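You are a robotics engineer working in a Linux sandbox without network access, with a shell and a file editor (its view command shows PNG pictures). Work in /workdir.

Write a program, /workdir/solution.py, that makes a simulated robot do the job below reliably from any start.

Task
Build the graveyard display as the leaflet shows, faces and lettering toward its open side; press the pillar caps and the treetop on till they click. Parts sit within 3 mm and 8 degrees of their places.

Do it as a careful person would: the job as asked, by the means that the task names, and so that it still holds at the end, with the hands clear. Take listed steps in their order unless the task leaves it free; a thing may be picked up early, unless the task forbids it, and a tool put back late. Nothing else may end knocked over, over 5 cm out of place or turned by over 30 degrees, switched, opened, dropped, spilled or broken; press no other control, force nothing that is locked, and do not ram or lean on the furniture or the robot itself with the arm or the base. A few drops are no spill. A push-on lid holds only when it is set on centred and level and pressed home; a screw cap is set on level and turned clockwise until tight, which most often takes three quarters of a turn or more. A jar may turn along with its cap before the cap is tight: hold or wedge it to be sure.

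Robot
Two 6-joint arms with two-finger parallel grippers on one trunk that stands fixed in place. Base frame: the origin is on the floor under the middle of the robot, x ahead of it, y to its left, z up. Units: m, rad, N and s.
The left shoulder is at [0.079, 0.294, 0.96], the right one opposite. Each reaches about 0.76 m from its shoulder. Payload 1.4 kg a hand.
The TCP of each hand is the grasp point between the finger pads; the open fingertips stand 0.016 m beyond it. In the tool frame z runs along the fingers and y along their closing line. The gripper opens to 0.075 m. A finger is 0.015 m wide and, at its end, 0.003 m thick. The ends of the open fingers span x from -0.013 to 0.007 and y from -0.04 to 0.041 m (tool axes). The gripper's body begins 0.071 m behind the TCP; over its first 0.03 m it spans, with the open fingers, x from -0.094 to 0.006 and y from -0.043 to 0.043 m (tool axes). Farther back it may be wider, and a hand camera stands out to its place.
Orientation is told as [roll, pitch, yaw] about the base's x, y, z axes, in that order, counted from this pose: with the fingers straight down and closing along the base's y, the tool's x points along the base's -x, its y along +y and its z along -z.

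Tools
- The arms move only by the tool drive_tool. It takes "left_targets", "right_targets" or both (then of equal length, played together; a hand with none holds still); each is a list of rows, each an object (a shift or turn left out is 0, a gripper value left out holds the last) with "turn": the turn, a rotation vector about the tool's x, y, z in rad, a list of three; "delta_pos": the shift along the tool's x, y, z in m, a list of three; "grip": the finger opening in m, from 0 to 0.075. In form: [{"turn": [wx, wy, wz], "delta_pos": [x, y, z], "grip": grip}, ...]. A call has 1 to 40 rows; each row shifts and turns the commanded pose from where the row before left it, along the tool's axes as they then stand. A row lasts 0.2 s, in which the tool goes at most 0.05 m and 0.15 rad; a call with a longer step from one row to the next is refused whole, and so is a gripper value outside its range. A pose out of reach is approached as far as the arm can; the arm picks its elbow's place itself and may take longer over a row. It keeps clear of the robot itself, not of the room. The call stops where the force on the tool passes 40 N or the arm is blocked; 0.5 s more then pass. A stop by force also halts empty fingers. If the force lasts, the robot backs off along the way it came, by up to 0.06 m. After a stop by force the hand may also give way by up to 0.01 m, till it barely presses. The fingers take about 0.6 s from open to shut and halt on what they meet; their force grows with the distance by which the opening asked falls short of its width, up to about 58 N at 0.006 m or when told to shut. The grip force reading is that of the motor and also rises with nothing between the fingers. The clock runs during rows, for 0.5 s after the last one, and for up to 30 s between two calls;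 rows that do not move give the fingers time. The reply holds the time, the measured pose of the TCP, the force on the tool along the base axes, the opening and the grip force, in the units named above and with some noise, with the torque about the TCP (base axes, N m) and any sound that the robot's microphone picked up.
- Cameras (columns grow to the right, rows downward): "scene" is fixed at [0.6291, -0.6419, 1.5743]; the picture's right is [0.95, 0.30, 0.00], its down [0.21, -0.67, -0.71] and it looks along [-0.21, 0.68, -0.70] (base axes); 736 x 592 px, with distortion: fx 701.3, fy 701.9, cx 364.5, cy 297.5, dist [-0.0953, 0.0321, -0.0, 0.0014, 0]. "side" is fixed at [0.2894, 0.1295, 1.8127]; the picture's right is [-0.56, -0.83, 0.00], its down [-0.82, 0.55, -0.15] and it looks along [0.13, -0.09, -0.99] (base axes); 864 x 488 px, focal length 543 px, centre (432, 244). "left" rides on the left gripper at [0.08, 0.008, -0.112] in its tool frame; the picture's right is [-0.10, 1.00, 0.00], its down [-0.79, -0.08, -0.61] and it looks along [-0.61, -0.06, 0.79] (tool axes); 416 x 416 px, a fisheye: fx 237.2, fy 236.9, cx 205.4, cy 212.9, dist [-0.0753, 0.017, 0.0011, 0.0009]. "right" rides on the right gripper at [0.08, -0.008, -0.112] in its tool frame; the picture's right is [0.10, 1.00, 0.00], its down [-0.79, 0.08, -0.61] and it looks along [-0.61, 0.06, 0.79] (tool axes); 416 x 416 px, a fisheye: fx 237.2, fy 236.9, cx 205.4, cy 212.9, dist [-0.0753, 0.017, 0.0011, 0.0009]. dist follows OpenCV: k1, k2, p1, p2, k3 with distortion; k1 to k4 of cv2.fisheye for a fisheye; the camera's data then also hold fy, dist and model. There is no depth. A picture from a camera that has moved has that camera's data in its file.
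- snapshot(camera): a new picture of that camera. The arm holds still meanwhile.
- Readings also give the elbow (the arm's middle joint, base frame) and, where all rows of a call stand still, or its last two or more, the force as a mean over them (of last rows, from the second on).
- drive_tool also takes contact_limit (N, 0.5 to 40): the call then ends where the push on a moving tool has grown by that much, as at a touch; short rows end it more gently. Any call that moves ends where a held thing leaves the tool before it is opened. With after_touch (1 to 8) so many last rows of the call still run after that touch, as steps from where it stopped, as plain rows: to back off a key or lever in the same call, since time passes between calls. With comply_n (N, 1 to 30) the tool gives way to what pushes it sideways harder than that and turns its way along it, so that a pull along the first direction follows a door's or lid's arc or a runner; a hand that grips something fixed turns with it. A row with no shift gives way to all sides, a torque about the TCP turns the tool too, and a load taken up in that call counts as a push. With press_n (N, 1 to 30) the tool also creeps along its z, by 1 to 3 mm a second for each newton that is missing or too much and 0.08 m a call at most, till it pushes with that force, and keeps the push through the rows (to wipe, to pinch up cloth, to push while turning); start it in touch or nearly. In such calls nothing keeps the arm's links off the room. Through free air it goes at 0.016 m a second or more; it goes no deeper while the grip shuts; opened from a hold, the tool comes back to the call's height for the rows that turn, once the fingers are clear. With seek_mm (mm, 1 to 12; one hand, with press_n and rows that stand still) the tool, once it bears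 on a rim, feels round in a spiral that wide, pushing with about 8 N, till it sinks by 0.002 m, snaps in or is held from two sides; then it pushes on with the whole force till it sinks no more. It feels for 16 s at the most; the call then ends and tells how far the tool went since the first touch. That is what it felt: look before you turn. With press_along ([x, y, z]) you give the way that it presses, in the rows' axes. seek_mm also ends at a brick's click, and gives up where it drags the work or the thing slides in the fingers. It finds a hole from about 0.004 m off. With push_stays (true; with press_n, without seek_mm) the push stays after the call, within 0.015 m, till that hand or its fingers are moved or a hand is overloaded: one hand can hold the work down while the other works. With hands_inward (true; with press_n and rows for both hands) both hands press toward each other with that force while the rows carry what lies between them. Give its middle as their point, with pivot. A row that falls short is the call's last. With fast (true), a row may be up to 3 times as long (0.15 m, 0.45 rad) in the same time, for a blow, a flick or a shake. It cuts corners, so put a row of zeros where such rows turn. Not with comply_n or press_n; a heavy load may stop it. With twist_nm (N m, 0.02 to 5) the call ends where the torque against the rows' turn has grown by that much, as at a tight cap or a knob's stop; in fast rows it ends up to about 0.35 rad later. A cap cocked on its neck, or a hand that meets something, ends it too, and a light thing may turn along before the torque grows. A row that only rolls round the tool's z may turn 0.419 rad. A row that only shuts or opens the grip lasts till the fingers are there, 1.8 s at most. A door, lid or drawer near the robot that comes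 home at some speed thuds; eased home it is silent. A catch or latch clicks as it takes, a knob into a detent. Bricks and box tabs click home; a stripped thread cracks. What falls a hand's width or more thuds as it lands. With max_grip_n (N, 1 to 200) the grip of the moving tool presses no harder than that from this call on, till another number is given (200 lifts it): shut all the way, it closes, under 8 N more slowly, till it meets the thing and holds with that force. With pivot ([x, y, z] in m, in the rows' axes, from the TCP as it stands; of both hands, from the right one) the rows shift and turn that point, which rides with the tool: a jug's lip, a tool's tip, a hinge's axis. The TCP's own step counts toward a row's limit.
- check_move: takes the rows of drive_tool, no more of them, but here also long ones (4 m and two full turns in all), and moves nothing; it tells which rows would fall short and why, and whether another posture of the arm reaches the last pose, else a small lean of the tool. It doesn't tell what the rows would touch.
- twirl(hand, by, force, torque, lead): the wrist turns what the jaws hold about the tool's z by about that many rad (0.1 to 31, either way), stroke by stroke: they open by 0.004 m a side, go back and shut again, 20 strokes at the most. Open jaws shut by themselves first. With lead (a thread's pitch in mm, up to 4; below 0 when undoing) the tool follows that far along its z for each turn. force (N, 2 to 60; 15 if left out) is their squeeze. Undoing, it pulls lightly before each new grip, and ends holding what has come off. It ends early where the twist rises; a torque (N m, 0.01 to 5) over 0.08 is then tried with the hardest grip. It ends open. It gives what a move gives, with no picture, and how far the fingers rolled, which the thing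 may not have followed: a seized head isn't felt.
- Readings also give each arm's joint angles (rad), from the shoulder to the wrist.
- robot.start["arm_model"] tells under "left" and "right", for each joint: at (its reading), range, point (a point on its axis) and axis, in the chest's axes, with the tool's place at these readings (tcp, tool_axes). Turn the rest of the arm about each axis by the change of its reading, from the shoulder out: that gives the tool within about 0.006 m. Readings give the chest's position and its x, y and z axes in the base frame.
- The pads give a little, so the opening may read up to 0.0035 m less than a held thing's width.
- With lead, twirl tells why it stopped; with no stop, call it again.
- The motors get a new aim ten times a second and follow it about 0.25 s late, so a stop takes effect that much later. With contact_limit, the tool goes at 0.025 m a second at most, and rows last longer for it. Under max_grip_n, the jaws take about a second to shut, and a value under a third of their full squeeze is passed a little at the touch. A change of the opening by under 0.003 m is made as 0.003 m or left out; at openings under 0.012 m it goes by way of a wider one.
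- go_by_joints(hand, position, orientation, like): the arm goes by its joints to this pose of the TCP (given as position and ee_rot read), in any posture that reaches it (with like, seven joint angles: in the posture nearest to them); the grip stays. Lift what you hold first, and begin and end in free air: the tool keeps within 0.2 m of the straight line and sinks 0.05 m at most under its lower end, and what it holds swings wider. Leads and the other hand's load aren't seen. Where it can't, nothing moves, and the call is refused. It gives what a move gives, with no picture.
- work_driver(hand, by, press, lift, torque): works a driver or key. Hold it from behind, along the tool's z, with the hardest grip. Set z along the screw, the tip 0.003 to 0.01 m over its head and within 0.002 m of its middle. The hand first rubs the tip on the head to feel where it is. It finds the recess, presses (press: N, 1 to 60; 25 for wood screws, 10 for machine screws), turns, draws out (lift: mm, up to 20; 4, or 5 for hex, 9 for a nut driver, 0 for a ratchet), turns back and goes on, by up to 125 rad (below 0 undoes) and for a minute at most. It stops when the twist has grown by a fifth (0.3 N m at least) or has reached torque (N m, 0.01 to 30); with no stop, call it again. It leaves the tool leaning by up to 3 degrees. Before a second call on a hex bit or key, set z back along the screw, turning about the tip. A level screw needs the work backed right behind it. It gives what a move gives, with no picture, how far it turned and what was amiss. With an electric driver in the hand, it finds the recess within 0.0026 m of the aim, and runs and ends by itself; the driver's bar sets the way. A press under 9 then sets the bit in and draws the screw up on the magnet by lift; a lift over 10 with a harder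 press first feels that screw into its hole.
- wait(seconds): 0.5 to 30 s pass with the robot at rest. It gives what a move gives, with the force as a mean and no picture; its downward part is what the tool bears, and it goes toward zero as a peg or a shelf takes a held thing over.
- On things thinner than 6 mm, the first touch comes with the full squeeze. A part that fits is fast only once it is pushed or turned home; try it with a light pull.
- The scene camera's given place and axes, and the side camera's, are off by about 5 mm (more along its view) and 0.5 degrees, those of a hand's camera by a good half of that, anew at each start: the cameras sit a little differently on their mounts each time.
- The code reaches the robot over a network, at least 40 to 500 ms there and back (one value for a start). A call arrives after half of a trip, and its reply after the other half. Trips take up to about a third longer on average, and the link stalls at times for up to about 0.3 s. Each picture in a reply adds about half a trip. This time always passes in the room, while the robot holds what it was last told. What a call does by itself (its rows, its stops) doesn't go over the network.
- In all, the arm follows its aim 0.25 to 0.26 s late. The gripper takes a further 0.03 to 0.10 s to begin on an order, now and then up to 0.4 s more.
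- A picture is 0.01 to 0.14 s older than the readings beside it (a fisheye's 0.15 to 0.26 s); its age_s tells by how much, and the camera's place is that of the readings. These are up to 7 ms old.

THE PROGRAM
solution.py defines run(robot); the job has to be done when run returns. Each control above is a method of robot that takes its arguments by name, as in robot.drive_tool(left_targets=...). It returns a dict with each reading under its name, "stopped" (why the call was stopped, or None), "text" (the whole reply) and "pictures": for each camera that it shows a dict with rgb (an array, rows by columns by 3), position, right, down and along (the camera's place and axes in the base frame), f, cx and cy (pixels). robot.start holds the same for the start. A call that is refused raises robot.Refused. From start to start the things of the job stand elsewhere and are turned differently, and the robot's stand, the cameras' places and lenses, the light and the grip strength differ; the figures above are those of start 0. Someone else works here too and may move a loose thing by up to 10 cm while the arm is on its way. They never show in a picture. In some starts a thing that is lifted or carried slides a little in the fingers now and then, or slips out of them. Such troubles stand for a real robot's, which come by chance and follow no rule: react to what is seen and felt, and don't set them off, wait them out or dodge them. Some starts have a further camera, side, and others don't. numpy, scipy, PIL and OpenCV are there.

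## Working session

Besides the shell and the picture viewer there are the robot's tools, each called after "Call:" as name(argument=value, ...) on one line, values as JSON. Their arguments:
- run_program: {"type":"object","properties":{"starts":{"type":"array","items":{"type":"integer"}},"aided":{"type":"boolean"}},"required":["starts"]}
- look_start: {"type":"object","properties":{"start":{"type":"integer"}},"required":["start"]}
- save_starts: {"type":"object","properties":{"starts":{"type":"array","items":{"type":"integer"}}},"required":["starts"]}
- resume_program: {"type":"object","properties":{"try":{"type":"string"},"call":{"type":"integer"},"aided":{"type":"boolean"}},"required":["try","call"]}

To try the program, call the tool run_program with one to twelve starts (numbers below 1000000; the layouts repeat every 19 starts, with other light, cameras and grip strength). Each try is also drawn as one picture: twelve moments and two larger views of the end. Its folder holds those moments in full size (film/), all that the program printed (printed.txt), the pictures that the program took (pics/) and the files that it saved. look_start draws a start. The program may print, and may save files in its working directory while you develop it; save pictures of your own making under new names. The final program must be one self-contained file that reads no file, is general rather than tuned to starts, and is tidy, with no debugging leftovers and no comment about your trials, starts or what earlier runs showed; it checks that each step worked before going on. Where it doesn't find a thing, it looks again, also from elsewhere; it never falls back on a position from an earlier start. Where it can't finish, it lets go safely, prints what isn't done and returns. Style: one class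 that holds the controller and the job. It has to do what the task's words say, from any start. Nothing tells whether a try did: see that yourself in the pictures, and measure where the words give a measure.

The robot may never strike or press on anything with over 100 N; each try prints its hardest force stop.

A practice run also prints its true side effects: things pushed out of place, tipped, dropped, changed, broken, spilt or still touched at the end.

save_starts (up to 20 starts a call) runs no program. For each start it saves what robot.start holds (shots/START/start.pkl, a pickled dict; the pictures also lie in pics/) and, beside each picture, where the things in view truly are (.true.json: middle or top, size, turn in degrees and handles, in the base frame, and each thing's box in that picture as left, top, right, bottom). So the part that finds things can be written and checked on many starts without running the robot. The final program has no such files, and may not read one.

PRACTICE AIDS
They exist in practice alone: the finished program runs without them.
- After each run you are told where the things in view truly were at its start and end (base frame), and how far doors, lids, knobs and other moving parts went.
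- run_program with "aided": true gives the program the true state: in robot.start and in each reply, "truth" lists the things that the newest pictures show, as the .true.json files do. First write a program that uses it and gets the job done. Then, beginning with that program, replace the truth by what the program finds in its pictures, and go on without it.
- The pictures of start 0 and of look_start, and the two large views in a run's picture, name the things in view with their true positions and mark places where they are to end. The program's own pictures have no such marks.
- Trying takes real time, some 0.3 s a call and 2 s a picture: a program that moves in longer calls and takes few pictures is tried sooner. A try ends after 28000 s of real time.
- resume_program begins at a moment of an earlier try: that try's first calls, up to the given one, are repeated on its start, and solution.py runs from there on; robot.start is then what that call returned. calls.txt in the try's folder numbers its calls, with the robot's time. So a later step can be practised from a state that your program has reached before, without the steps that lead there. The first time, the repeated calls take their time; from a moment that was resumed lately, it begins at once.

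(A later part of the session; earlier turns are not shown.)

```bash
cd /workdir && cat src/h_handle.py
```

```text
    # ------------------------------------------------------------ handling

    def travel(self, arm, tool, gap=None, rest=0):
        """Bring the tool to a pose by a clear route, setting the fingers on the way."""
        goal = solve_arm(arm.side, inverse(arm.root.place) @ tool)[0]
        for strictness in (0.75, 0.6, 0.45, 0.3):
            postures = self.route(arm, goal, arm.gap if gap is None else gap, strictness)
            if postures is not None:
                break
        else:
            raise RuntimeError("no clear route")
        path, before = [], arm.angles
        for posture in postures[1:]:
            q = posture - arm.flaws[6:12]
            q = posture - flaw_table(arm.side, q, np.sign(q - before)) @ arm.flaws
            rows = int(np.max(np.abs(q - before) / [0.05, 0.06, 0.07, 0.1, 0.1, 0.1])) + 2
            path += [before + (q - before) * (0.5 - 0.5 * np.cos(np.pi * k / rows)) for k in range(1, rows + 1)]
            before = q
        arm.parked = False
        self.follow(arm, path, rest, **({} if gap is None else {"grip": gap}))
        if norm(self.where(arm)[:3, 3] - tool[:3, 3]) > 0.025:
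            raise RuntimeError("the arm did not get through")

    def park(self, arm):
        if not arm.parked:
            self.travel(arm, pose((0.28, 0.45 * arm.side, 0.98), hand_turn(0, 15 * DEG)))
            arm.parked = True

    def retreat(self, arm):
        """Draw the hand up out of whatever stands on the table."""
        if not arm.held and self.where(arm)[2, 3] < TABLE + 0.08:
            self.glide(arm, self.where(arm) @ pose(-Z * 0.025), 3)
        rise = TABLE + 0.11 + 0.03 * bool(arm.held) - self.where(arm)[2, 3]
        tools = np.array([shifted(self.where(arm), Z * share * rise) for share in (1, 0.75, 0.5, 0.25)])
        fitting = np.isfinite(self.strain(arm, tools)[1])
        if rise > 0.005 and fitting.any():
            self.glide(arm, tools[fitting.argmax()], 5)

    def check_room(self, arm, tool, gap, without):
        """Make sure that the arm can take this pose as things are known to stand now."""
        postures, strain = self.strain(arm, tool[None])
        if not np.isfinite(strain[0]) or self.room_for(arm, postures, gap, self.obstacles(without))[0] < -1.5 * MM:
            raise RuntimeError("there is no room for the hand")

    def widest(self, thing, move):
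        """The widest useful opening with which the fingers get to a thing."""
        postures = self.strain(move.arm, self.stance(thing) @ move.grasp @ np.array([pose(-Z * back) for back in (0, 0.015, 0.03)]))[0]
        obstacles = self.obstacles([thing])
        room = self.room_for(move.arm, postures, move.opening, obstacles).min()
        for extra in (10 * MM, 6 * MM, 3 * MM):
            if self.room_for(move.arm, postures, move.opening + extra, obstacles).min() > min(room - 0.2 * MM, (OPENING + extra) / 2):
                return min(move.opening + extra, WIDE)
        return move.opening

    def approach(self, arm, tool):
        """Bring the tool to a pose along its fingers, anew if it lands beside it. Tells whether it got there."""
        trim, back = np.zeros(3), -STAND_OFF * tool[:3, 2]
        for allowed in (2 * MM, 2.5 * MM, 3.2 * MM, 4.5 * MM):
            self.land(arm, shifted(tool, -trim), apply(tool, FINGERTIPS), back)
            error = (self.where(arm) - tool)[:3, 3]
            self.note("landed", difference(self.where(arm), tool), arm)
            if norm(error) < allowed:
                return True
            if norm(error) > 7 * MM:
                break
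            trim += 0.4 * error
        self.glide(arm, shifted(tool, back), 4)
        return False

    def reach(self, thing, move):
        """Bring the fingers to a thing, after a last look at it."""
        arm, gap = move.arm, move.opening and self.widest(thing, move)
        self.park(self.other(arm))
        self.travel(arm, self.stance(thing) @ move.grasp @ pose(-Z * STAND_OFF), gap or None, 3)
        if not gap:
            self.set_grip(arm, 0, max_grip_n=200)
            if arm.gap > 1.5 * MM:
                self.set_grip(arm, 30 * MM)
                raise RuntimeError("the fingers have shut on something")
        view = self.snapshot(arm)
        if thing is self.plinth or thing.parent is self.plinth:
            self.need_plinth(view)
        if thing is not self.plinth:
            self.loosen(thing, (0.5, 0.5, 0, 2 * (thing.parent is self.rack), 0, 1))
            self.find_again(view, thing, (6, 6, 2, 3, 3, 10))
        self.notice_gaps(view)
        tool = self.stance(thing) @ move.grasp
        self.check_room(arm, tool, gap, [thing, None if gap else self.seated.get("trunk")])
        if not self.approach(arm, tool):
            self.shake(thing)
            raise RuntimeError(f"the fingers do not get to the {thing.kind.name}")

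    def shake(self, thing):
        """Allow that the fingers have pushed a thing aside or askew."""
        self.loosen(thing, (3, 3, 0, 0, 0, 3) if thing is self.plinth else (3, 3, 0.5, 5, 5, 6))

    def pinch(self, thing, move):
        arm = move.arm
        self.reach(thing, move)
        self.set_grip(arm, 0, max_grip_n=12 if move.leaning else 200)
        self.note("grip", arm, move)
        if not max(move.width - 4.5 * MM, 1.2 * MM) < arm.gap < move.width + (12 if move.leaning else 4) * MM:
            self.release(arm, move.opening)
            self.shake(thing)
            raise RuntimeError(f"the fingers did not get the {thing.kind.name}")

    def take(self, thing, move):
        """Pinch a thing as the move says and lift it. A slanting pinch stays light until the thing is out of its slot."""
        arm = move.arm
        self.pinch(thing, move)
        start, across = self.where(arm), (self.stance(thing) @ move.held)[:3, 1]
        self.unseat(thing)
        self.attach(thing, arm)
        held = thing.place @ move.held
        middle = apply(held, move.spot)
        thing.place = shifted(turned_about(thing.place, middle, least_turn(held[:3, 1], Y)), -Y * middle[1])
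        settled = thing.slot.start + np.array([1, 3, 5])
        self.covariance[settled] = self.covariance[:, settled] = 0
        arm.held, arm.pinch, thing.setbacks = thing, middle * [1, 0, 1], 0
        askew = 5 if move.leaning and thing.kind.name != "fence" else 0.7
        self.loosen(thing, (1.5, 0.25, 2.5, askew, 4, askew) if move.leaning else (0.3, 0.25, 0.3, 0.7, 1, 0.7), arm.pinch)
        if move.leaning:
            if thing.kind.name != "fence":
                self.glide(arm, shifted(start, Z * 16 * MM), 5, 1, free=False)
            self.draw_out(arm, start, across * (across @ start[:3, 2]) * (thing.kind.name == "fence"), move.width)
        self.glide(arm, shifted(start, Z * move.lift), 5, 3)
        self.track_held(self.snapshot(arm))

    def draw_out(self, arm, start, slant, width):
        """Pull ever harder on a thing that a slanting pinch may jam in its slot, until it is free. Then hold it fast.

        Part way out, the pull is eased and the hand lets the thing lean into line with the fingers, so that it does not spring."""
        aim, force, level = start, 2.5, 0
        for _ in range(24):
            risen = (self.where(arm) - start)[2, 3]
            if risen > (13 if arm.gap < width + 0.5 * MM else 28) * MM or force > 12:
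                break
            if risen > level + 4.5 * MM and arm.gap > width:
                aim, force, level = shifted(start, -0.035 * slant * (1 - 0.14 / max(norm(slant), 0.14))), 2, risen
            self.press(arm, self.readings_for(arm, shifted(aim, Z * risen)), force * (Z + 0.5 * slant * (force > 2)),
                       apply(self.where(arm), arm.pinch))
            self.note("pull", force, arm.gap * 1e3, arm.squeeze, difference(self.where(arm), start) / UNITS)
            force += 0.7
        self.send(arm, [arm.command] * 5, grip=0, max_grip_n=200)

    def release(self, arm, gap):
        """Let go and draw the hand back along its fingers."""
        if arm.held:
            self.attach(arm.held, None)
            arm.held = None
        if gap:
            self.set_grip(arm, gap)
        self.glide(arm, self.where(arm) @ pose(-Z * STAND_OFF), 4, 3)

    def track_held(self, view):
        """Find how the held thing lies in the fingers now."""
        arm, thing = view.arm, view.arm.held
        self.loosen(thing, (0.15, 0.03, 0.15, 0.1, 0.3, 0.1), arm.pinch)
        if arm.gap < 1.2 * MM:
            self.drop(arm)
        if self.screened(view, thing):
            return
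        for slack in ((1, 0.1, 3, 0.5, 4, 0.5), (4, 0.5, 5, 3, 20, 3)):
            if self.track(view, thing, slack, arm.pinch):
                return
        raise RuntimeError(f"the {thing.kind.name} is not held as it should be")

    def put_down(self, thing, move):
        """Set the held thing on the table."""
        arm = move.arm
        goal = move.tool @ inverse(move.held)
        self.travel(arm, shifted(goal, Z * 0.03) @ inverse(thing.place), rest=3)
        view = self.snapshot(arm)
        self.loosen(thing, (0.15, 0.03, 0.15, 0.1, 0.3, 0.1), arm.pinch)
        self.track(view, thing, (1, 0.1, 3, 0.5, 4, 0.5), arm.pinch)
        self.glide(arm, shifted(goal, -Z * 0.5 * MM) @ inverse(thing.place), 6, 1, free=False)
        self.release(arm, move.width + OPENING)
        if lean_of(thing.place) < (thing.kind.rights + 8) * DEG:
            middle = apply(thing.place, thing.shape.middle)
            upright = turn(least_turn(thing.place[:3, 2], Z)) @ thing.place[:3, :3]
            self.reset(thing, None, resting(thing.shape, upright, *middle[:2]), (2, 2, 0.1, 0.1, 0.1, 3))
        else:
            self.loosen(thing, (1.5, 1.5, 1, 3, 3, 4))
        self.find_again(self.snapshot(arm), thing, (6, 6, 1, 5, 5, 10))

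    def seat_pose(self, seat):
        """Where a seat truly is, given how the parts that carry it stand."""
        place = self.where(getattr(self, seat.base)) @ seat.place
        tops = [apply(self.where(self.seated[name]), (0, 0, 0.06)) for name in seat.on if name in self.seated]
        if tops and len(tops) == len(seat.on):
            place[:2, 3] = np.mean(tops, 0)[:2]
        if len(tops) == 2:
            place[:3, :3] = rot_z(np.arctan2(*(tops[1] - tops[0])[1::-1]))
        return place

    def need_plinth(self, view):
        """Track the plinth in a view and tell whether it shows there. If it has been moved, all plans are void."""
        before = self.where(self.plinth)
        seen = self.watch_plinth(view)
        if self.plinth.lost or norm(self.where(self.plinth)[:3, 3] - before[:3, 3]) > 0.012:
            raise RuntimeError("the plinth is not where it was")
        return seen

    def sight_seat(self, arm, seat):
        """Look at the held thing and at what is to carry it."""
        view = self.snapshot(arm)
        self.track_held(view)
        seen = self.need_plinth(view) if seat.base == "plinth" else self.track(view, getattr(self, seat.base), np.zeros(6))
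        for name in seat.on:
            self.loosen(self.seated[name], (0.1, 0.1, 0, 0.15, 0.15, 0.3))
            if self.track(view, self.seated[name], (0.3, 0.3, 0.3, 1, 1, 2)):
                seen = True
            else:
                self.doubtful |= self.in_plain_sight(view, self.seated[name])
        if not seen and seat.base == "plinth":
            self.doubtful = True
            raise RuntimeError(f"the {seat.name}'s place is not in sight")

    def likely_gap(self, thing, seat, misses):
        """The shift from the seat that is most likely to fit, given the tool poses that did not."""
        base = getattr(self, seat.base)
        slope = both(self.where(base)[:3, :3]) @ self.relate(base, thing)[1]
        spread = (slope @ self.covariance @ slope.T)[:2, :2]
        grid = np.stack(np.meshgrid(*[np.arange(-24, 25) * 0.25 * MM] * 2), -1)
        belief = 0
        for share, wider in ((0.7, spread + np.eye(2) * (0.35 * MM) ** 2), (0.3, 6 * spread + np.eye(2) * (0.8 * MM) ** 2)):
            belief += share / np.sqrt(np.linalg.det(wider)) * np.exp(-0.5 * np.sum(grid @ np.linalg.inv(wider) * grid, -1))
        middle = self.seat_pose(seat)[:2, 3]
        for miss in misses:
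            tried = (self.where(base) @ miss @ thing.place)[:2, 3] - middle
            belief *= 1 - 0.6 * np.exp(-0.5 * np.sum((grid - tried) ** 2, -1) / (0.55 * MM) ** 2)
        return np.r_[grid.reshape(-1, 2)[blurred(belief, 2.5).argmax()], 0]

    def insert(self, thing, seat, move):
        """Lower the held thing into its seat. Where it meets the rim, lift it and try again."""
        arm, base = move.arm, getattr(self, seat.base)
        spin = pose(rotation=self.seat_pose(seat)[:3, :3].T @ (move.tool @ inverse(move.held))[:3, :3])

        def tool(height, aside=np.zeros(3)):
            return shifted(self.seat_pose(seat) @ spin, aside + Z * height) @ inverse(thing.place)

        def offset():
            return self.where(thing)[:3, 3] - self.seat_pose(seat)[:3, 3]

        def lower(height, rows, rest=1):
            self.glide(arm, shifted(aim, Z * (height - offset()[2] + (self.where(arm) - aim)[2, 3])), rows, rest, free=False)

        def sink():
            """Go down by stages for as long as the thing follows, then see that it has not just slid in the fingers."""
            while True:
                before = offset()[2]
                lower(max(before - 13 * MM, -4 * MM), 4, 2)
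                if not 2 * MM < offset()[2] < before - 5 * MM:
                    break
            self.track_held(self.snapshot(arm))
            self.note("down", offset(), aside, seat, arm)
            return ((offset()[2] < max(5 * MM, 0.35 * rim) or seat.clicks) and norm(offset()[:2]) < 5 * MM
                    and lean_of(self.where(thing)) < 12 * DEG)

        rim = seat.depth
        self.travel(arm, tool(rim + HOVER), rest=3)
        self.sight_seat(arm, seat)
        self.check_room(arm, tool(0), move.width, [thing])
        trim, gain, misses = np.zeros(3), 0.8, []
        for attempt in range(18):
            looking = attempt % 6 == 0
            height = rim + (7 if looking else 0.5) * MM
            aside = self.likely_gap(thing, seat, misses)
            aim = tool(height, aside - trim)
            self.land(arm, aim, self.seat_pose(seat)[:3, 3] + Z * height, Z * 12 * MM, 3 if looking else 1)
            error = (offset() - aside - Z * height) * [1, 1, looking]
            self.note("hover", offset(), aside, seat, arm)
            trim, gain = trim + gain * error, max(0.3, gain / (1 + gain))
            if looking:
                self.sight_seat(arm, seat)
            elif norm(error) < 1.8 * MM:
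                misses.append(self.relate(base, arm)[0])
                lower(max(rim - 7 * MM, -2 * MM), 4)
                misses.append(self.relate(base, arm)[0])
                self.note("try", offset(), aside, seat, arm)
                if seat.kind.name == "cap":
                    thing.fast = offset()[2] < rim - 1.5 * MM and self.click(arm, thing.place[:3, 3], self.where(thing)[:3, 3])
                    if thing.fast:
                        return
                elif offset()[2] < rim - 3 * MM:
                    if sink():
                        return
                    lower(rim + 3 * MM, 3)
                    self.check_room(arm, tool(0), move.width, [thing])
                elif len(misses) <= 2:
                    touching = self.relate(base, thing)[0]
                    touching[2, 3] += rim - 0.7 * MM - offset()[2]
                    self.fuse([sighting(base, thing, touching, np.diag([0, 0, (0.7 * MM) ** -2, 0, 0, 0]))])
        self.glide(arm, tool(rim + HOVER), 3)
        thing.setbacks, self.doubtful = thing.setbacks + 1, self.doubtful or bool(seat.on)
        raise RuntimeError(f"the {thing.kind.name} does not go in")

    def click(self, arm, tip, over, hardest=34):
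        """Press down ever harder with a point of the tool, keeping it over a point, for as long as something resists.

        Tells whether something clicked."""
        start = shifted(self.where(arm), (over - apply(self.where(arm), tip)) * [1, 1, 0])
        point, trim, heard = apply(start, tip), np.zeros(3), self.clicks
        for force in range(6, hardest + 1, 4):
            drift = apply(self.where(arm), tip) - point
            if norm(drift) > (8 + 0.2 * force) * MM:
                break
            trim -= 0.6 * drift * [1, 1, 0]
            reply = self.press(arm, self.readings_for(arm, shifted(start, trim + drift * Z)), -Z * force, point)
            self.note("press", force, (apply(self.where(arm), tip) - point) / MM, arm.force, reply["stopped"], self.clicks - heard)
            if self.clicks > heard or reply["stopped"]:
                break
        self.press(arm, arm.angles, np.zeros(3), point)
        return self.clicks > heard

    def place(self, thing, seat, move):
        """Put the held thing into a seat, let go and see how it stands."""
        arm, base = move.arm, getattr(self, seat.base)
        self.insert(thing, seat, move)
        self.release(arm, move.width + OPENING)
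        loose = seat.clicks and not thing.fast
        place = inverse(self.where(base)) @ pose(self.seat_pose(seat)[:3, 3] + Z * 3 * MM * loose, rot_z(yaw_of(thing.place)))
        self.reset(thing, base, place, (0.7, 0.7, 2, 2, 2, 3) if loose else (0.3, 0.3, 0.3, 1, 1, 2))
        view = self.snapshot(arm)
        self.watch_plinth(view)
        expected, known = thing.place, self.covariance.copy()
        if not (self.track(view, thing, (3, 3, 5, 6, 6, 6)) and self.sits(thing, seat)):
            thing.place, self.covariance, self.doubtful = expected, known, True
        self.note("placed", thing, seat, not self.doubtful)
        if seat.base == "plinth":
            self.seated[seat.name] = thing

    def sits(self, thing, seat):
        """Whether a part is in its seat; one that is yet to be pressed on may still stand higher."""
        place, goal = self.where(thing), self.seat_pose(seat)
        step = (place[:3, 3] - goal[:3, 3]) / MM
        spin = wrap(yaw_of(place) - yaw_of(goal), 2 * np.pi / thing.kind.turns)
        if seat.clicks:
            return thing.fast or norm(step[:2]) < 3 and step[2] < 7
        return (thing.faced and norm(step[:2]) < 2.8 and -4 < step[2] < 2.5 and lean_of(place) < 7 * DEG
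                and (thing.kind.turns == ROUND or abs(spin) < (5 if thing.kind.name in ("doll", "ghost") else 10) * DEG))

    def carry(self, things, goals=None, seat=None):
        """Make the next move toward bringing one of the things to a goal pose, or out of the way."""
        self.busy = things[0]
        move = self.plan(things, goals, seat)
        if not move and self.busy.failures and self.busy.parent not in self.arms:
            move = self.make_room(things, goals, seat)
        if not move and self.busy.parent in self.arms:
            move = self.any_way_down(self.busy)
        if not move:
            raise RuntimeError(f"no way to move the {self.busy.kind.name}")
        thing = self.busy = move.thing
        self.note("plan", thing, seat.name if seat else "aside " + thing.kind.name, move)
        self.park(self.other(move.arm))
        if not move.arm.held:
            self.take(thing, move)
            slip = difference(inverse(thing.place), move.held)
            if norm(slip[:3]) > 6 * MM or norm(slip[3:]) > 8 * DEG:
                return
        if move.seat:
            self.place(thing, move.seat, move)
        else:
            self.put_down(thing, move)

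    def press_treetop(self, seat):
        """Press the treetop on with the shut fingers in its fork, holding the trunk upright."""
        tree = self.busy = self.seated[seat.name]
        options, obstacles = [], self.obstacles([tree, self.seated["trunk"]])
        for arm in self.arms:
            tools = self.where(tree) @ FORK_PRESSES
            postures, strain = self.strain(arm, np.array([tools, tools @ pose(-Z * STAND_OFF)]))
            costs = strain.max(0) + np.where(self.room_for(arm, postures[0], 0, obstacles) > 2 * MM, 0, np.inf)
            costs += 0.4 * (np.arange(len(tools)) > 1) + self.chance.exponential(0.3 * tree.failures, len(tools))
            options += [Record(arm=arm, grasp=grasp, opening=0, cost=cost) for grasp, cost in zip(FORK_PRESSES, costs)]
        move = min(options, key=lambda move: move.cost)
        if not np.isfinite(move.cost):
            raise RuntimeError("the treetop is out of reach")
        self.note("fork", move.arm.name, move.cost)
        self.reach(tree, move)
        home = pose((self.where(self.plinth) @ seat.place)[:3, 3], rot_z(yaw_of(self.where(tree))))
        tree.fast |= self.click(move.arm, FINGERTIPS, apply(home, FORK), 10 if tree.fast else 34)
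        self.release(move.arm, 0)
        self.reset(tree, self.plinth, inverse(self.where(self.plinth)) @ home, (1.5, 1.5, 0.5 if tree.fast else 2.5, 2, 2, 3))
        view = self.snapshot(move.arm)
        self.watch_plinth(view)
        if not self.track(view, tree, (6, 6, 2, 6, 6, 8)) and not tree.fast:
            self.lose(tree)
        self.note("placed", tree, seat, tree.fast)
        if not self.done(seat):
            self.doubtful = True
            raise RuntimeError("the treetop is not on yet")
```

```bash
cd /workdir && cat src/e_core.py src/d_grasps.py
```

```text
# ---------------------------------------------------------------- the controller and the job

class Builder:
    """Builds the graveyard display. One filter estimates the arms' flaws and the places of all things."""

    def __init__(self, robot):
        self.robot = robot
        self.covariance = np.zeros((0, 0))
        self.frames = []
        self.seated = {}
        self.reserved = []
        self.mirages = []
        self.clicks = self.drags = 0
        self.busy = None
        self.surveyed = self.doubtful = False
        self.audited = set()
        self.chance = np.random.default_rng(0)
        self.arms = [self.add_arm("left", 1), self.add_arm("right", -1)]
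        self.things = [self.add_thing(KINDS[name]) for name in ("rack", "stand", "leaflet", "plinth")]
        self.rack, self.stand, self.leaflet, self.plinth = self.things
        self.parts = [self.add_thing(seat.kind) for seat in SEATS]
        self.things += self.parts
        self.read(robot.start)

    # ------------------------------------------------------------ estimation

    def add_state(self, covariance):
        first = len(self.covariance)
        self.covariance = block_diag(self.covariance, covariance)
        return slice(first, len(self.covariance))

    def add_frame(self, parent, place, spreads):
        frame = Record(slot=self.add_state(np.diag(np.square(spreads))), parent=parent, place=place)
        self.frames.append(frame)
        return frame

    def add_arm(self, name, side):
        start = self.robot.start
        angles = np.array(start[name + "_joint angles"])[JOINT_READINGS]
        arm = Record(slot=self.add_state(np.diag(FLAW_SPREADS ** 2)), name=name, side=side, flaws=FLAW_MEANS.copy(),
                     angles=angles, way=np.zeros(6), bias=np.zeros(3), held=None, pinch=None, parked=False,
                     lags=LAG_MEANS.copy(), doubt=np.diag(np.r_[np.zeros(6), LAG_SPREADS] ** 2), surprise=0,
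                     lens=make_lens(start["pictures"][name]), table=None)
        self.rebase(arm, angles, 3)
        arm.root = self.add_frame(None, nudged(arm_root(side), np.array([0, 0, 0, 0, -0.011, 0])),
                                  [1 * MM, 1 * MM, 3 * MM, 0.007, 0.007, 0.001])
        arm.camera = self.add_frame(arm, CAMERA_MOUNTS[side], [3.5 * MM, 3.5 * MM, 4.5 * MM, 0.005, 0.005, 0.005])
        return arm

    def add_thing(self, kind):
        thing = self.add_frame(None, np.eye(4), np.zeros(6))
        thing.kind, thing.shape, thing.lost, thing.faced, thing.fast = kind, kind.shape, True, False, False
        thing.failures, thing.setbacks, thing.searches, thing.signs = 0, 0, 0, np.zeros(len(FACE_SPINS))
        return thing

    def locate(self, frame):
        """The pose of a frame (of an arm: its tool) in the room, and how it depends on the filter's state."""
        if frame is None:
            return np.eye(4), np.zeros((6, len(self.covariance)))
        if hasattr(frame, "angles"):
            table = flaw_table(frame.side, frame.angles, frame.way)
            joints = arm_frames(frame.side, frame.angles + table @ frame.flaws)
            parent, local, own = frame.root, joints[6], arm_jacobian(frame.side, joints) @ table
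        else:
            parent, local, own = frame.parent, frame.place, np.eye(6)
        base, jacobian = self.locate(parent)
        place = base @ local
        jacobian = lever(place[:3, 3] - base[:3, 3]) @ jacobian
        jacobian[:, frame.slot] = both(base[:3, :3]) @ own
        return place, jacobian

    def where(self, frame):
        return self.locate(frame)[0]

    def relate(self, origin, frame):
        """Like locate, but as seen from another frame."""
        base, base_jacobian = self.locate(origin)
        place, jacobian = self.locate(frame)
        return (inverse(base) @ place,
                both(base[:3, :3].T) @ (jacobian - lever(place[:3, 3] - base[:3, 3]) @ base_jacobian))

    def attach(self, thing, parent):
        thing.place, jacobian = self.relate(parent, thing)
        thing.parent = parent
        self.covariance[thing.slot] = jacobian @ self.covariance
        self.covariance[:, thing.slot] = self.covariance @ jacobian.T

    def loosen(self, thing, spreads, about=None):
        """Allow that a thing has moved by so much (mm and degrees), turning about a point in its parent's frame."""
        back = lever(np.zeros(3) if about is None else thing.place[:3, 3] - about)
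        spreads = np.multiply(spreads, UNITS) * (RACK_PLAY if thing.parent is self.rack else 1)
        self.covariance[thing.slot, thing.slot] += back @ np.diag(spreads ** 2) @ back.T

    def reset(self, thing, parent, place, spreads, about=None):
        thing.parent, thing.place, thing.lost = parent, place, False
        self.covariance[thing.slot] = self.covariance[:, thing.slot] = 0
        self.loosen(thing, spreads, about)

    def fuse(self, sightings):
        """Take in sightings: each gives evidence on the pose of a frame as seen from its origin."""
        information = block_diag(*[s.information for s in sightings])
        total = np.zeros(len(self.covariance))
        for _ in range(3):
            relations = [self.relate(s.origin, s.frame) for s in sightings]
            jacobian = np.vstack([r[1] for r in relations])
            pull = np.concatenate([s.pull + s.information @ difference(s.place, r[0])
                                   for s, r in zip(sightings, relations)])
            shared = self.covariance @ jacobian.T
            gain = shared @ np.linalg.inv(np.eye(len(pull)) + information @ jacobian @ shared)
            step = gain @ (pull + information @ jacobian @ total) - total
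            total += step
            for arm in self.arms:
                arm.flaws += step[arm.slot]
            for frame in self.frames:
                frame.place = nudged(frame.place, step[frame.slot])
            if np.abs(step).max() < 0.003:
                break
        self.covariance -= gain @ information @ shared.T
        self.covariance = (self.covariance + self.covariance.T) / 2

    # ------------------------------------------------------------ readings and motion

    def read(self, reply):
        self.clicks += "snap" in reply.get("text", "")
        for arm in self.arms:
            name = arm.name + "_"
            angles = np.array(reply[name + "joint angles"])[JOINT_READINGS]
            arm.position = np.array(reply[name + "position"]) - arm_root(arm.side)[:3, 3]
            frames = arm_frames(arm.side, angles)
            slope = arm_jacobian(arm.side, frames)[:3]
            angles = angles + slope.T @ np.linalg.solve(slope @ slope.T + 0.01 * np.eye(3),
                                                        arm.position - arm.bias - frames[6, :3, 3])
            change = angles - arm.angles
            if np.abs(change).max() > 0.003 or norm(slope @ change) > 0.4 * MM:
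                arm.way = np.clip(arm.way + change / JOINT_PLAY * (np.abs(change) > 0.001), -1, 1)
                arm.angles = angles
                self.wander(arm, np.exp(-norm(change) / 0.6))
            arm.gap = reply[name + "finger_gap"]
            arm.squeeze = reply[name + "grip_force"]
            arm.force = np.array(reply.get(name + "mean force") or reply[name + "ft_force"])

    def wander(self, arm, kept):
        own = slice(arm.slot.start, arm.slot.start + 6)
        arm.flaws[:6] *= kept
        self.covariance[own] *= kept
        self.covariance[:, own] *= kept
        self.covariance[own, own] += np.diag((1 - kept * kept) * FLAW_SPREADS[:6] ** 2)

    def readings_for(self, arm, tool):
        """The joint readings at which the tool truly has this pose, coming from where it is."""
        q = solve_arm(arm.side, inverse(arm.root.place) @ tool)[0]
        way = np.clip(arm.way + (q - self.posture(arm)) / 0.002, -1, 1)
        return q - flaw_table(arm.side, q - arm.flaws[6:12], way) @ arm.flaws

    @staticmethod
    def rebase(arm, command, doubt):
        """Take it that the robot holds this command, give or take so many times its usual noise."""
        arm.command, arm.aim = command, arm_frames(arm.side, command)[6]
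        back = lever(-arm.aim[:3, 3])
        arm.doubt[:6] = arm.doubt[:, :6] = 0
        arm.doubt[:6, :6] = doubt ** 2 * back @ AIM_NOISE @ back.T

    def send(self, arm, commands, grip=None, **options):
        """Drive through commanded joint angles, one row each, setting the fingers halfway. Rows count to four decimals only."""
        rows, aim = [], arm.aim
        for q in commands:
            step = inverse(aim) @ arm_frames(arm.side, q)[6]
            shift, spin = step[:3, 3].round(4), turn_vector(step[:3, :3]).round(4)
            rows.append({"delta_pos": shift.tolist(), "turn": spin.tolist()})
            aim = aim @ pose(shift, turn(spin))
        if grip is not None:
            rows[len(rows) // 2]["grip"] = float(grip)
        reply = self.robot.drive_tool(**{arm.name + "_targets": rows}, **options)
        arm.command, arm.aim = commands[-1], aim
        self.read(reply)
        self.note("reply", reply)
        reply["cut short"] = bool(reply["stopped"]) or "out of reach" in reply["text"]
        if reply["cut short"]:
            self.rebase(arm, arm.angles + arm.way * JOINT_LAG * (not reply["stopped"]), 12)
        if arm.held and "left the tool" in reply["text"]:
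            self.read(self.robot.wait(seconds=1))
            if arm.gap < 1.2 * MM:
                self.drop(arm)
        return reply

    def drop(self, arm):
        thing, arm.held = arm.held, None
        self.attach(thing, None)
        self.lose(thing)
        raise RuntimeError(f"the {thing.kind.name} has slipped out of the fingers")

    def follow(self, arm, path, rest=0, free=True, **options):
        """Move along joint readings, one row each, leading each joint by its friction."""
        commands, way, reached = [], np.zeros(6), [arm.angles]
        for i, q in enumerate(path):
            ahead = path[min(i + 2, len(path) - 1)] - reached[-1]
            way = np.where(np.abs(ahead) > 0.0015, np.sign(ahead), way)
            reached.append(np.where(way * (q - reached[-1]) > 0, q, reached[-1]))
            commands.append(q + lag_table(arm.side, q, way) @ arm.lags)
        commands = self.paced(arm, commands) + commands[-1:] * rest
        for first in range(0, len(commands), 40):
            if self.send(arm, commands[first:first + 40], **options)["cut short"]:
                return
        if free and len(path) + rest > 3:
            self.learn_lags(arm, way, way * (reached[-1] - reached[-8:][0]) > 0.004)

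    def learn_lags(self, arm, way, sliding):
        """From where a free move ends, correct the joints' lags and the pose that the robot is taken to aim at."""
        frames = arm_frames(arm.side, arm.angles)
        slope, table = arm_jacobian(arm.side, frames), lag_table(arm.side, arm.angles, way)
        effect = np.hstack([-lever(frames[6, :3, 3]), slope @ table])
        error = difference(arm.aim, frames[6]) - slope @ table @ arm.lags
        noise = slope @ np.diag((np.where(sliding, 0.15, 0.7) * JOINT_LAG + 0.001) ** 2) @ slope.T + AIM_NOISE
        surprise = error @ np.linalg.solve(effect @ arm.doubt @ effect.T + noise, error)
        if min(surprise, arm.surprise) > 20:
            self.rebase(arm, arm.command, 12)
        spread = effect @ arm.doubt @ effect.T + noise
        gain = arm.doubt @ effect.T @ np.linalg.inv(spread) * min(1.0, 12 / (error @ np.linalg.solve(spread, error)))
        step = gain @ error
        self.note("lag", error, surprise, arm)
        arm.aim, arm.lags = pose(step[:3], turn(step[3:6])) @ arm.aim, arm.lags + step[6:]
        arm.command, arm.surprise = solve_arm(arm.side, arm.aim)[0], surprise
        arm.doubt -= gain @ effect @ arm.doubt
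        arm.doubt[:6, :6] += 0.002 * AIM_NOISE

    @staticmethod
    def paced(arm, commands):
        """The commands, with others put in where a step is too long for a row."""
        out = [arm.command]
        for q in commands:
            start = out[-1]
            for count in range(1, 99):
                between = np.linspace(start, q, count + 1)
                poses = [arm_frames(arm.side, b)[6] for b in between]
                steps = np.array([difference(a, b) for a, b in zip(poses, poses[1:])])
                if np.linalg.norm(steps[:, :3], axis=1).max() < 0.045 and np.linalg.norm(steps[:, 3:], axis=1).max() < 0.14:
                    break
            out += list(between[1:])
        return out[1:]

    def glide(self, arm, tool, rows=4, rest=0, **options):
        """Move the tool to a pose in a straight line, easing in."""
        start = self.where(arm)
        step = difference(tool, start)
        shares = np.sin(np.linspace(0, np.pi / 2, rows + 1)[1:])
        self.follow(arm, [self.readings_for(arm, nudged(start, k * step)) for k in shares], rest, **options)

    def land(self, arm, tool, point, lift, rest=1):
        """Come down on a pose from a little off it, turning about a point on the way.

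        Every joint then moves enough, to the very end, for its friction to act alike each time."""
        goal = solve_arm(arm.side, inverse(arm.root.place) @ tool)[0]
        axes = joint_axes(arm.side, arm.root.place @ arm_frames(arm.side, goal))[3:]
        ways = np.array([[shifted(turned_about(tool, point, share * 1.8 * DEG * np.dot(signs, axes)), share * lift)
                          for signs in product((-1, 1), repeat=3)] for share in (1, 1 / 3)])
        postures, strain = self.strain(arm, ways)
        late = 3 * (postures[1] - goal)
        moving = np.minimum(np.minimum(np.abs(late), (postures[0] - goal) * np.sign(late)) / JOINT_LAG, 3)
        if self.where(arm)[2, 3] < tool[2, 3] + 3 * MM:
            self.glide(arm, shifted(self.where(arm), 0.7 * lift), 2, free=False)
        self.glide(arm, ways[0, np.argmax(moving.min(1) + moving[:, 1:4].min(1) - 0.3 * np.minimum(strain[0], 50))], 3, free=False)
        self.glide(arm, tool, 8, rest, free=False)

    def press(self, arm, angles, force, point):
        """Command what makes the joints' springs push with this force at a point of the tool."""
        frames = arm.root.place @ arm_frames(arm.side, self.posture(arm))
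        torques = (lever(point - frames[6, :3, 3]) @ arm_jacobian(arm.side, frames))[:3].T @ force
        goal = angles + torques / JOINT_STIFFNESS
        return self.send(arm, self.paced(arm, np.linspace(arm.command, goal, 4)[1:]) + [goal] * 2)

    def set_grip(self, arm, gap, **options):
        return self.send(arm, [arm.command], grip=gap, **options)

    # ------------------------------------------------------------ seeing

    def snapshot(self, arm):
        picture = self.robot.snapshot(camera=arm.name)["pictures"][arm.name]
        tool = inverse(arm_root(arm.side)) @ given_pose(picture) @ inverse(CAMERA_MOUNTS[arm.side])
        arm.angles, arm.bias = solve_arm(arm.side, tool)[0], arm.position - tool[:3, 3]
        view = self.blank_view(arm, self.where(arm.camera), arm.gap + 1.2 * MM * bool(arm.held))
< truncated lines 281-333 >
...nalg.inv(2 * spread)),
                      roughness=lambda place: model_spread(thing, place))
        bodies = [body, view.hand] + ([Record(shape=model(scenery), place=np.eye(4), prior=None)] if scenery else [])
        copy = match(view, bodies, box, [level for level in (6, 4, 4, 3, 2, 2, 1.5) if level < 2.5 * doubt] + [1, 0.5, 0, 0])
        mine = (copy.spread.get(1, 0) > 0.3) & view.usable[box[1]:box[3], box[0]:box[2]]
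        if mine.sum() < 30:
            return None
        found = sighting(arm.camera, thing, **vars(body.evidence))
        gain, covered, _ = support([view], thing.kind.dots, (view.pose @ body.place)[None])[:, 0]
        found.copy, found.backing = copy, 1.0 if thing is arm.held else gain / (covered + 1)
        found.misfit = float(np.mean(np.log1p(copy.misfit[mine] / 6)))
        found.surprise = self.surprise(found)
        return found

    def foresee(self, camera, thing):
        """The pose in which a camera should see a thing, and its spread."""
        expected, jacobian = self.relate(camera, thing)
        return expected, jacobian @ self.covariance @ jacobian.T + np.diag(np.array([0.3 * MM] * 3 + [0.003] * 3) ** 2)

    def surprise(self, found):
        """By how many spreads a sighting is off what the filter expects."""
        expected, spread = self.foresee(found.origin, found.frame)
        step = difference(found.place, expected)
        return float(np.sqrt(step @ np.linalg.solve(spread, step)))

    def unsettle(self, arm, found):
        """Put what is surprising in a sighting down to a passing flaw of the arm, so that it leaves no lasting mark."""
        wandering = arm.slot.start + np.arange(6)
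        for times in (1, 2, 4, 8, 16, 32):
            if self.surprise(found) > 4.5:
                self.covariance[wandering, wandering] += (times * FLAW_SPREADS[:6]) ** 2

    def track(self, view, thing, slack, about=None):
        """Update a thing's pose from a view, allowing for a move by the slack if need be. Tells whether it is there."""
        view.pose = self.where(view.arm.camera)
        expect(view, self.scene(view, [thing] if thing in self.parts and thing.parent is None else self.parts + [thing]))
        found = self.fit(view, thing)
        amiss = found and (found.misfit > 0.8 or found.surprise > 4.5 or found.backing < -0.1)
        if amiss or found and thing in self.parts and found.backing < 0.25 * thing.kind.vivid:
            first, known = found, self.covariance.copy()
            self.loosen(thing, slack, about)
            found = self.fit(view, thing)
            if not amiss and not (found and found.backing > first.backing + 0.15):
                found, self.covariance = first, known
        if found and found.surprise > 5.5 and np.any(slack):
            self.loosen(thing, np.multiply(slack, found.surprise / 2), about)
            found = self.fit(view, thing)
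        self.note("track", view, thing, found)
        if not found or found.backing < -0.1 or found.misfit > (0.9 if found.surprise < 5.5 else 0.3):
            return False
        self.unsettle(view.arm, found)
        self.fuse([found])
        view.pose = self.where(view.arm.camera)
        return True

    def in_sight(self, view, thing):
        """How many pixels of a thing the view should show, as last expected."""
        return 0 if thing.lost else support([view], thing.kind.dots, self.where(thing)[None])[1, 0]

    def in_plain_sight(self, view, thing):
        """Whether the view should show a fair part of a thing, not hidden by other parts."""
        expect(view, self.scene(view, [thing]))
        shown = self.in_sight(view, thing)
        expect(view, self.scene(view, self.parts))
        return shown > max(150, 0.6 * self.in_sight(view, thing))

    def screened(self, view, thing):
        """Whether other things hide most of what the hand leaves to be seen of a thing."""
        expect(view, [view.hand])
        unhindered = self.in_sight(view, thing)
        expect(view, self.scene(view, [thing]))
        return self.in_sight(view, thing) < 0.4 * unhindered

    def notice_gaps(self, view):
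        """Count loose parts as lost, and the display as in doubt, if the view shows the bare ground in their places."""
        expect(view, self.scene(view, self.parts))
        for thing in self.parts:
            if not thing.lost and not thing.fast and thing.parent not in self.arms:
                gain, covered, _ = support([view], thing.kind.dots, self.where(thing)[None])[:, 0]
                if gain < -0.62 * covered - 15 and self.in_plain_sight(view, thing):
                    self.note("gap", thing, gain, covered)
                    if thing in self.seated.values():
                        self.doubtful = True
                    else:
                        self.lose(thing)

    def lose(self, thing):
        thing.lost, thing.faced, thing.fast, thing.searches, thing.signs = True, False, False, 0, np.zeros(len(FACE_SPINS))
        self.unseat(thing)

    def unseat(self, thing):
        self.seated = {name: other for name, other in self.seated.items() if other is not thing}

    def note(self, *what):
        pass

# ---------------------------------------------------------------- room for the arm

def row_of_balls(start, end, radius, count):
    return np.c_[np.linspace(start, end, count), np.full(count, radius)] * MM


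def finger_balls(fine):
    """Balls (x, y, z, radius) that cover the finger on the tool's +y side when the hand is shut."""
    tip, stem = hand_shape(1, 0).solids[:2]
    groups = [(skin(model([tip]), 0.0035 if fine else 0.01), 0), (skin(model([stem]), 0.009 if fine else 0.02), 1.5 * MM)]
    return np.vstack([np.c_[points, np.full(len(points), radius)] for points, radius in groups]
                     + [row_of_balls((-70, y, -67), (-96, y, -67), 6, 4) for y in (8, 20)])


FINGER_BALLS = {fine: finger_balls(fine) for fine in (False, True)}
PALM_BALLS = np.vstack([row_of_balls((-2, y, -81), (-88, y, -81), 12, 6) for y in (-34, -12, 12, 34)]
                       + [row_of_balls((-44, 0, -100), (-44, 0, -175), 32, 4), row_of_balls((-82, 0, -98), (0, 0, 0), 18, 1)])
LINK_BALLS = [(1, row_of_balls((0, 0, 130), (0, 0, 264), 42, 4)), (2, row_of_balls((-55, 0, 30), (-60, 0, 245), 38, 7)),
              (3, row_of_balls((0, 0, 40), (-62, 0, 68), 43, 2))]
WRIST_SWAY = np.float32(7 * MM)


def hand_balls(sides, gap, fine):
    """Balls that cover the hand, with the camera as it sits on the given sides, in the tool's frame."""
    finger = FINGER_BALLS[fine] + [0, gap / 2, 0, 0]
    cameras = [row_of_balls((-10, 0, -112), (75, 8 * side, -121), 8, 9) for side in sides]
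    cameras += [row_of_balls((88.5, 9 * side, -123), (0, 0, 0), 17, 1) for side in sides]
    return np.vstack([finger, finger * [1, -1, 1, 1], PALM_BALLS] + cameras)


def lowest_of_hand(tools, gaps):
    """Roughly, the height of the hand's lowest point in each of many poses."""
    ups, fingers = tools[:, 2], np.array([(6.3, 2.7, 15.5), (-4.8, 2.7, 15.5), (-20.9, 5.3, -4.3), (-100, 22, -63)]) * MM
    heights = ups[:, ::2] @ fingers[:, ::2].T - np.abs(ups[:, 1:2]) * (fingers[:, 1] + gaps[:, None] / 2)
    return ups[:, 3] + np.minimum(heights.min(1), ups[:, :3] @ (0.0885, 0, -0.123) - 0.02)


def carried(places, balls):
    """The middles of the balls for each of many poses, as x, y and z tables."""
    rows = np.moveaxis(places[:, :3], 1, 0).astype(np.float32)
    return rows @ np.c_[balls[:, :3], np.ones(len(balls))].T.astype(np.float32)


def make_obstacle(shape, place, margin=0.0):
    solids = moved(shape.solids, place)
    lows, highs = (np.array([pick(part.corners, 0) for part in solids]) for pick in (np.min, np.max))
    return Record(solids=solids, lows=lows, highs=highs, margin=margin)


def clearance(middles, radii, obstacles, horizon=0.02):
    """For each row of balls, the least room between them and the obstacles, up to a horizon."""
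    room = np.full(middles.shape[1], horizon)
    low, high = (middles - radii).min(2), (middles + radii).max(2)
    for obstacle in obstacles:
        reach = horizon + obstacle.margin
        start, end = obstacle.lows.min(0)[:, None] - reach, obstacle.highs.max(0)[:, None] + reach
        rows = np.flatnonzero(np.all((high > start) & (low < end), 0))
        if not len(rows):
            continue
        near = middles[:, rows]
        row, ball = np.nonzero(np.all((near + radii > start[..., None]) & (near - radii < end[..., None]), 0))
        points = near[:, row, ball]
        gaps = np.full(len(row), reach)
        for part, start, end in zip(obstacle.solids, obstacle.lows, obstacle.highs):
            boxed = np.maximum(start[:, None] - points, points - end[:, None]).max(0) - radii[ball]
            close = np.flatnonzero(boxed < gaps)
            outside = (part.normals @ points[:, close] - part.offsets[:, None]).max(0) - radii[ball[close]]
            gaps[close] = np.minimum(gaps[close], np.maximum(outside, boxed[close]))
        np.minimum.at(room, rows[row], gaps - obstacle.margin)
    return room


# ---------------------------------------------------------------- grasps

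PAD_SPOTS = np.array([(-0.5, 0, 10.5), (-2, 0, 4), (0.3, 0, 13.5)]) * MM
PAD_EDGE = np.array([4.5, 0, 11]) * MM
OPENING = 9 * MM
WIDE = 75 * MM
STAND_OFF = 45 * MM
HOVER = 26 * MM
FINGERTIPS = np.array([0.75, 0, 15.5]) * MM
FORK = np.array([0, -1.5, 20.5]) * MM
FORK_PRESSES = np.array([pose(FORK, hand_turn(yaw * DEG, 15 * DEG)) @ pose(-FINGERTIPS) for yaw in (0, 180, 50, 230, 117, 297)])
FENCE_HOLDS = np.array([pose((x, 0, 0.039), hand_turn(yaw * DEG, tilt * DEG)) @ pose(-PAD_SPOTS[0])
                        for x, yaw, tilt in product((-0.03, 0, 0.03), (0, 180), (0, 20, 40))])
PAST_TWIGS = [((0, 0, z), closing + 180 * (tilt > 0), tilt, 17)
              for z, closing, tilt in product((4, 6), range(-6, 10, 3), (-57, -54, -51, -48, -34, -31, 70, 73, 76, 79))]
FENCE_LEANS = (0, -8, 8, -14, 14, -19, 19, -23, 23, -26, 26, -30, 30)


def pad_spots(kind):
    """Where on the pads a kind may be held. The pads' very ends would squeeze a rod out."""
    return PAD_SPOTS[:{"fence": 1, "trunk": 2}.get(kind.name, 3)]


def room_round(kind, tools, gaps, back):
    """The room that the fingers, opened so wide and drawn back so far, have beside the thing that they pinch."""
    room, own = np.zeros(len(tools)), [make_obstacle(kind.bulk, np.eye(4))]
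    for gap in np.unique(gaps):
        balls, alike = hand_balls((-1, 1), gap, True), np.flatnonzero(gaps == gap)
        for rows in np.array_split(alike, 1 + len(alike) // 300):
            room[rows] = clearance(carried(tools[rows] @ pose(-Z * back), balls), balls[:, 3], own, 0.002)
    return room


def make_grasps(kind, families):
    """A table of pinches by family and variant. Any variant of a family leaves the thing held alike.

    A family gives the hold and poses askew to it from which the thing settles into it, the width, and the spot on the pads."""
    tools, widths, spots = (np.array(column) for column in zip(*families))
    kept = room_round(kind, tools[:, 0], widths, 0) > -1.6 * MM
    tools, widths, spots = tools[kept], widths[kept], spots[kept]
    skews = np.linalg.norm(np.cross(tools[:, :, :3, 1], tools[:, :1, :3, 1]), axis=-1)
    openings = widths[:, None] + OPENING + np.round(12 * skews) * 2 * MM
    middles = tools[:, 0, :3, 3] + (tools[:, 0, :3, :3] @ spots[..., None])[..., 0]
    costs = (spots[:, 2:] > 12 * MM) + skews / (8 * DEG) + (skews / 0.36) ** 6 + (8 + 60 * skews) * np.abs(middles[:, :1])
    costs += 250 * np.abs(middles[:, 1:2]) * (kind.name != "plinth")
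    for column, back in product(range(tools.shape[1]), (0, 0.012, 0.026)):
        rows = np.flatnonzero(np.isfinite(costs[:, 0] + costs[:, column]))
        room = room_round(kind, tools[rows, column], openings[rows, column], back)
        costs[rows, column] += np.where(room > 0.3 * MM, 2 - room / MM, np.inf)
    kept = np.isfinite(costs[:, 0])
    columns = np.tile(np.arange(tools.shape[1]), kind.turns)
    spins = np.repeat([pose(rotation=rot_z(2 * np.pi * k / kind.turns)) for k in range(kind.turns)], tools.shape[1], 0)
    return Record(tools=spins @ tools[kept][:, columns], held=spins @ tools[kept, :1], openings=openings[kept][:, columns],
                  costs=costs[kept][:, columns], widths=widths[kept], spots=spots[kept], leaning=columns > 0, spins=spins)


def grasp_table(kind):
    """The usual ways to pinch a kind."""
    if not kind.grasps:
        leans, pinches, families = FENCE_LEANS if kind.name == "fence" else (0,), PAST_TWIGS * (kind.name == "treetop"), []
        for middle, yaw, width in kind.pinches:
            yaws = np.arange(12, 372, 15) if yaw is None else np.arange(yaw, yaw + 360, 90 if kind.turns == 4 else 180)
            pinches += product([middle], yaws[yaws - yaws[0] < 360 / kind.turns], range(-180, 180, 10), [width])
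        for (middle, closing, tilt, width), spot in product(pinches, pad_spots(kind)):
            attitude = hand_turn((closing - 90) * DEG, tilt * DEG)
            tools = [pose(np.multiply(middle, MM), rot_x(lean * DEG) @ attitude) @ pose(-spot) for lean in leans]
            families.append((tools, width * MM, spot))
        kind.grasps = make_grasps(kind, families)
    return kind.grasps


def settled_lines(kind, yaw, lines):
    """For fingers that close askew along these lines of a thing's frame: the lines along which they end up holding it."""
    bearings = np.arctan2(lines[:, 1], lines[:, 0])
    if yaw is not None:
        bearings -= wrap(bearings - yaw * DEG, np.pi / 2 if kind.turns == 4 else np.pi)
    return np.c_[np.cos(bearings), np.sin(bearings), np.zeros(len(lines))]


def with_hold(grasps, hold, width, spot):
    """The table with a hand's present hold as its first family."""
    tools, row = grasps.spins @ hold, np.zeros(len(grasps.spins))
    first = dict(tools=tools, held=tools, openings=row + width + OPENING, costs=row, widths=width, spots=spot)
    return Record(leaning=grasps.leaning, **{name: np.concatenate([[value], getattr(grasps, name)]) for name, value in first.items()})


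def make_move(arm, grasps, family, variant):
    return Record(arm=arm, width=grasps.widths[family], spot=grasps.spots[family],
                  grasp=grasps.tools[family, variant], held=grasps.held[family, variant],
                  opening=grasps.openings[family, variant], leaning=grasps.leaning[variant])


def approaches(tools, rise):
    """The tool poses, and poses on the ways to them along the fingers and from above."""
    return np.array([tools] + [way for k in (0.4, 1) for way in (tools @ pose(-Z * k * STAND_OFF), pose(Z * k * rise) @ tools)])


def resting(shape, rotation, x, y, floor=TABLE):
    """The pose of a shape that is turned so and lies on a floor with its middle over x, y."""
    middle = rotation @ shape.middle
    return pose((x - middle[0], y - middle[1], floor - (shape.corners @ rotation[2]).min()), rotation)
```

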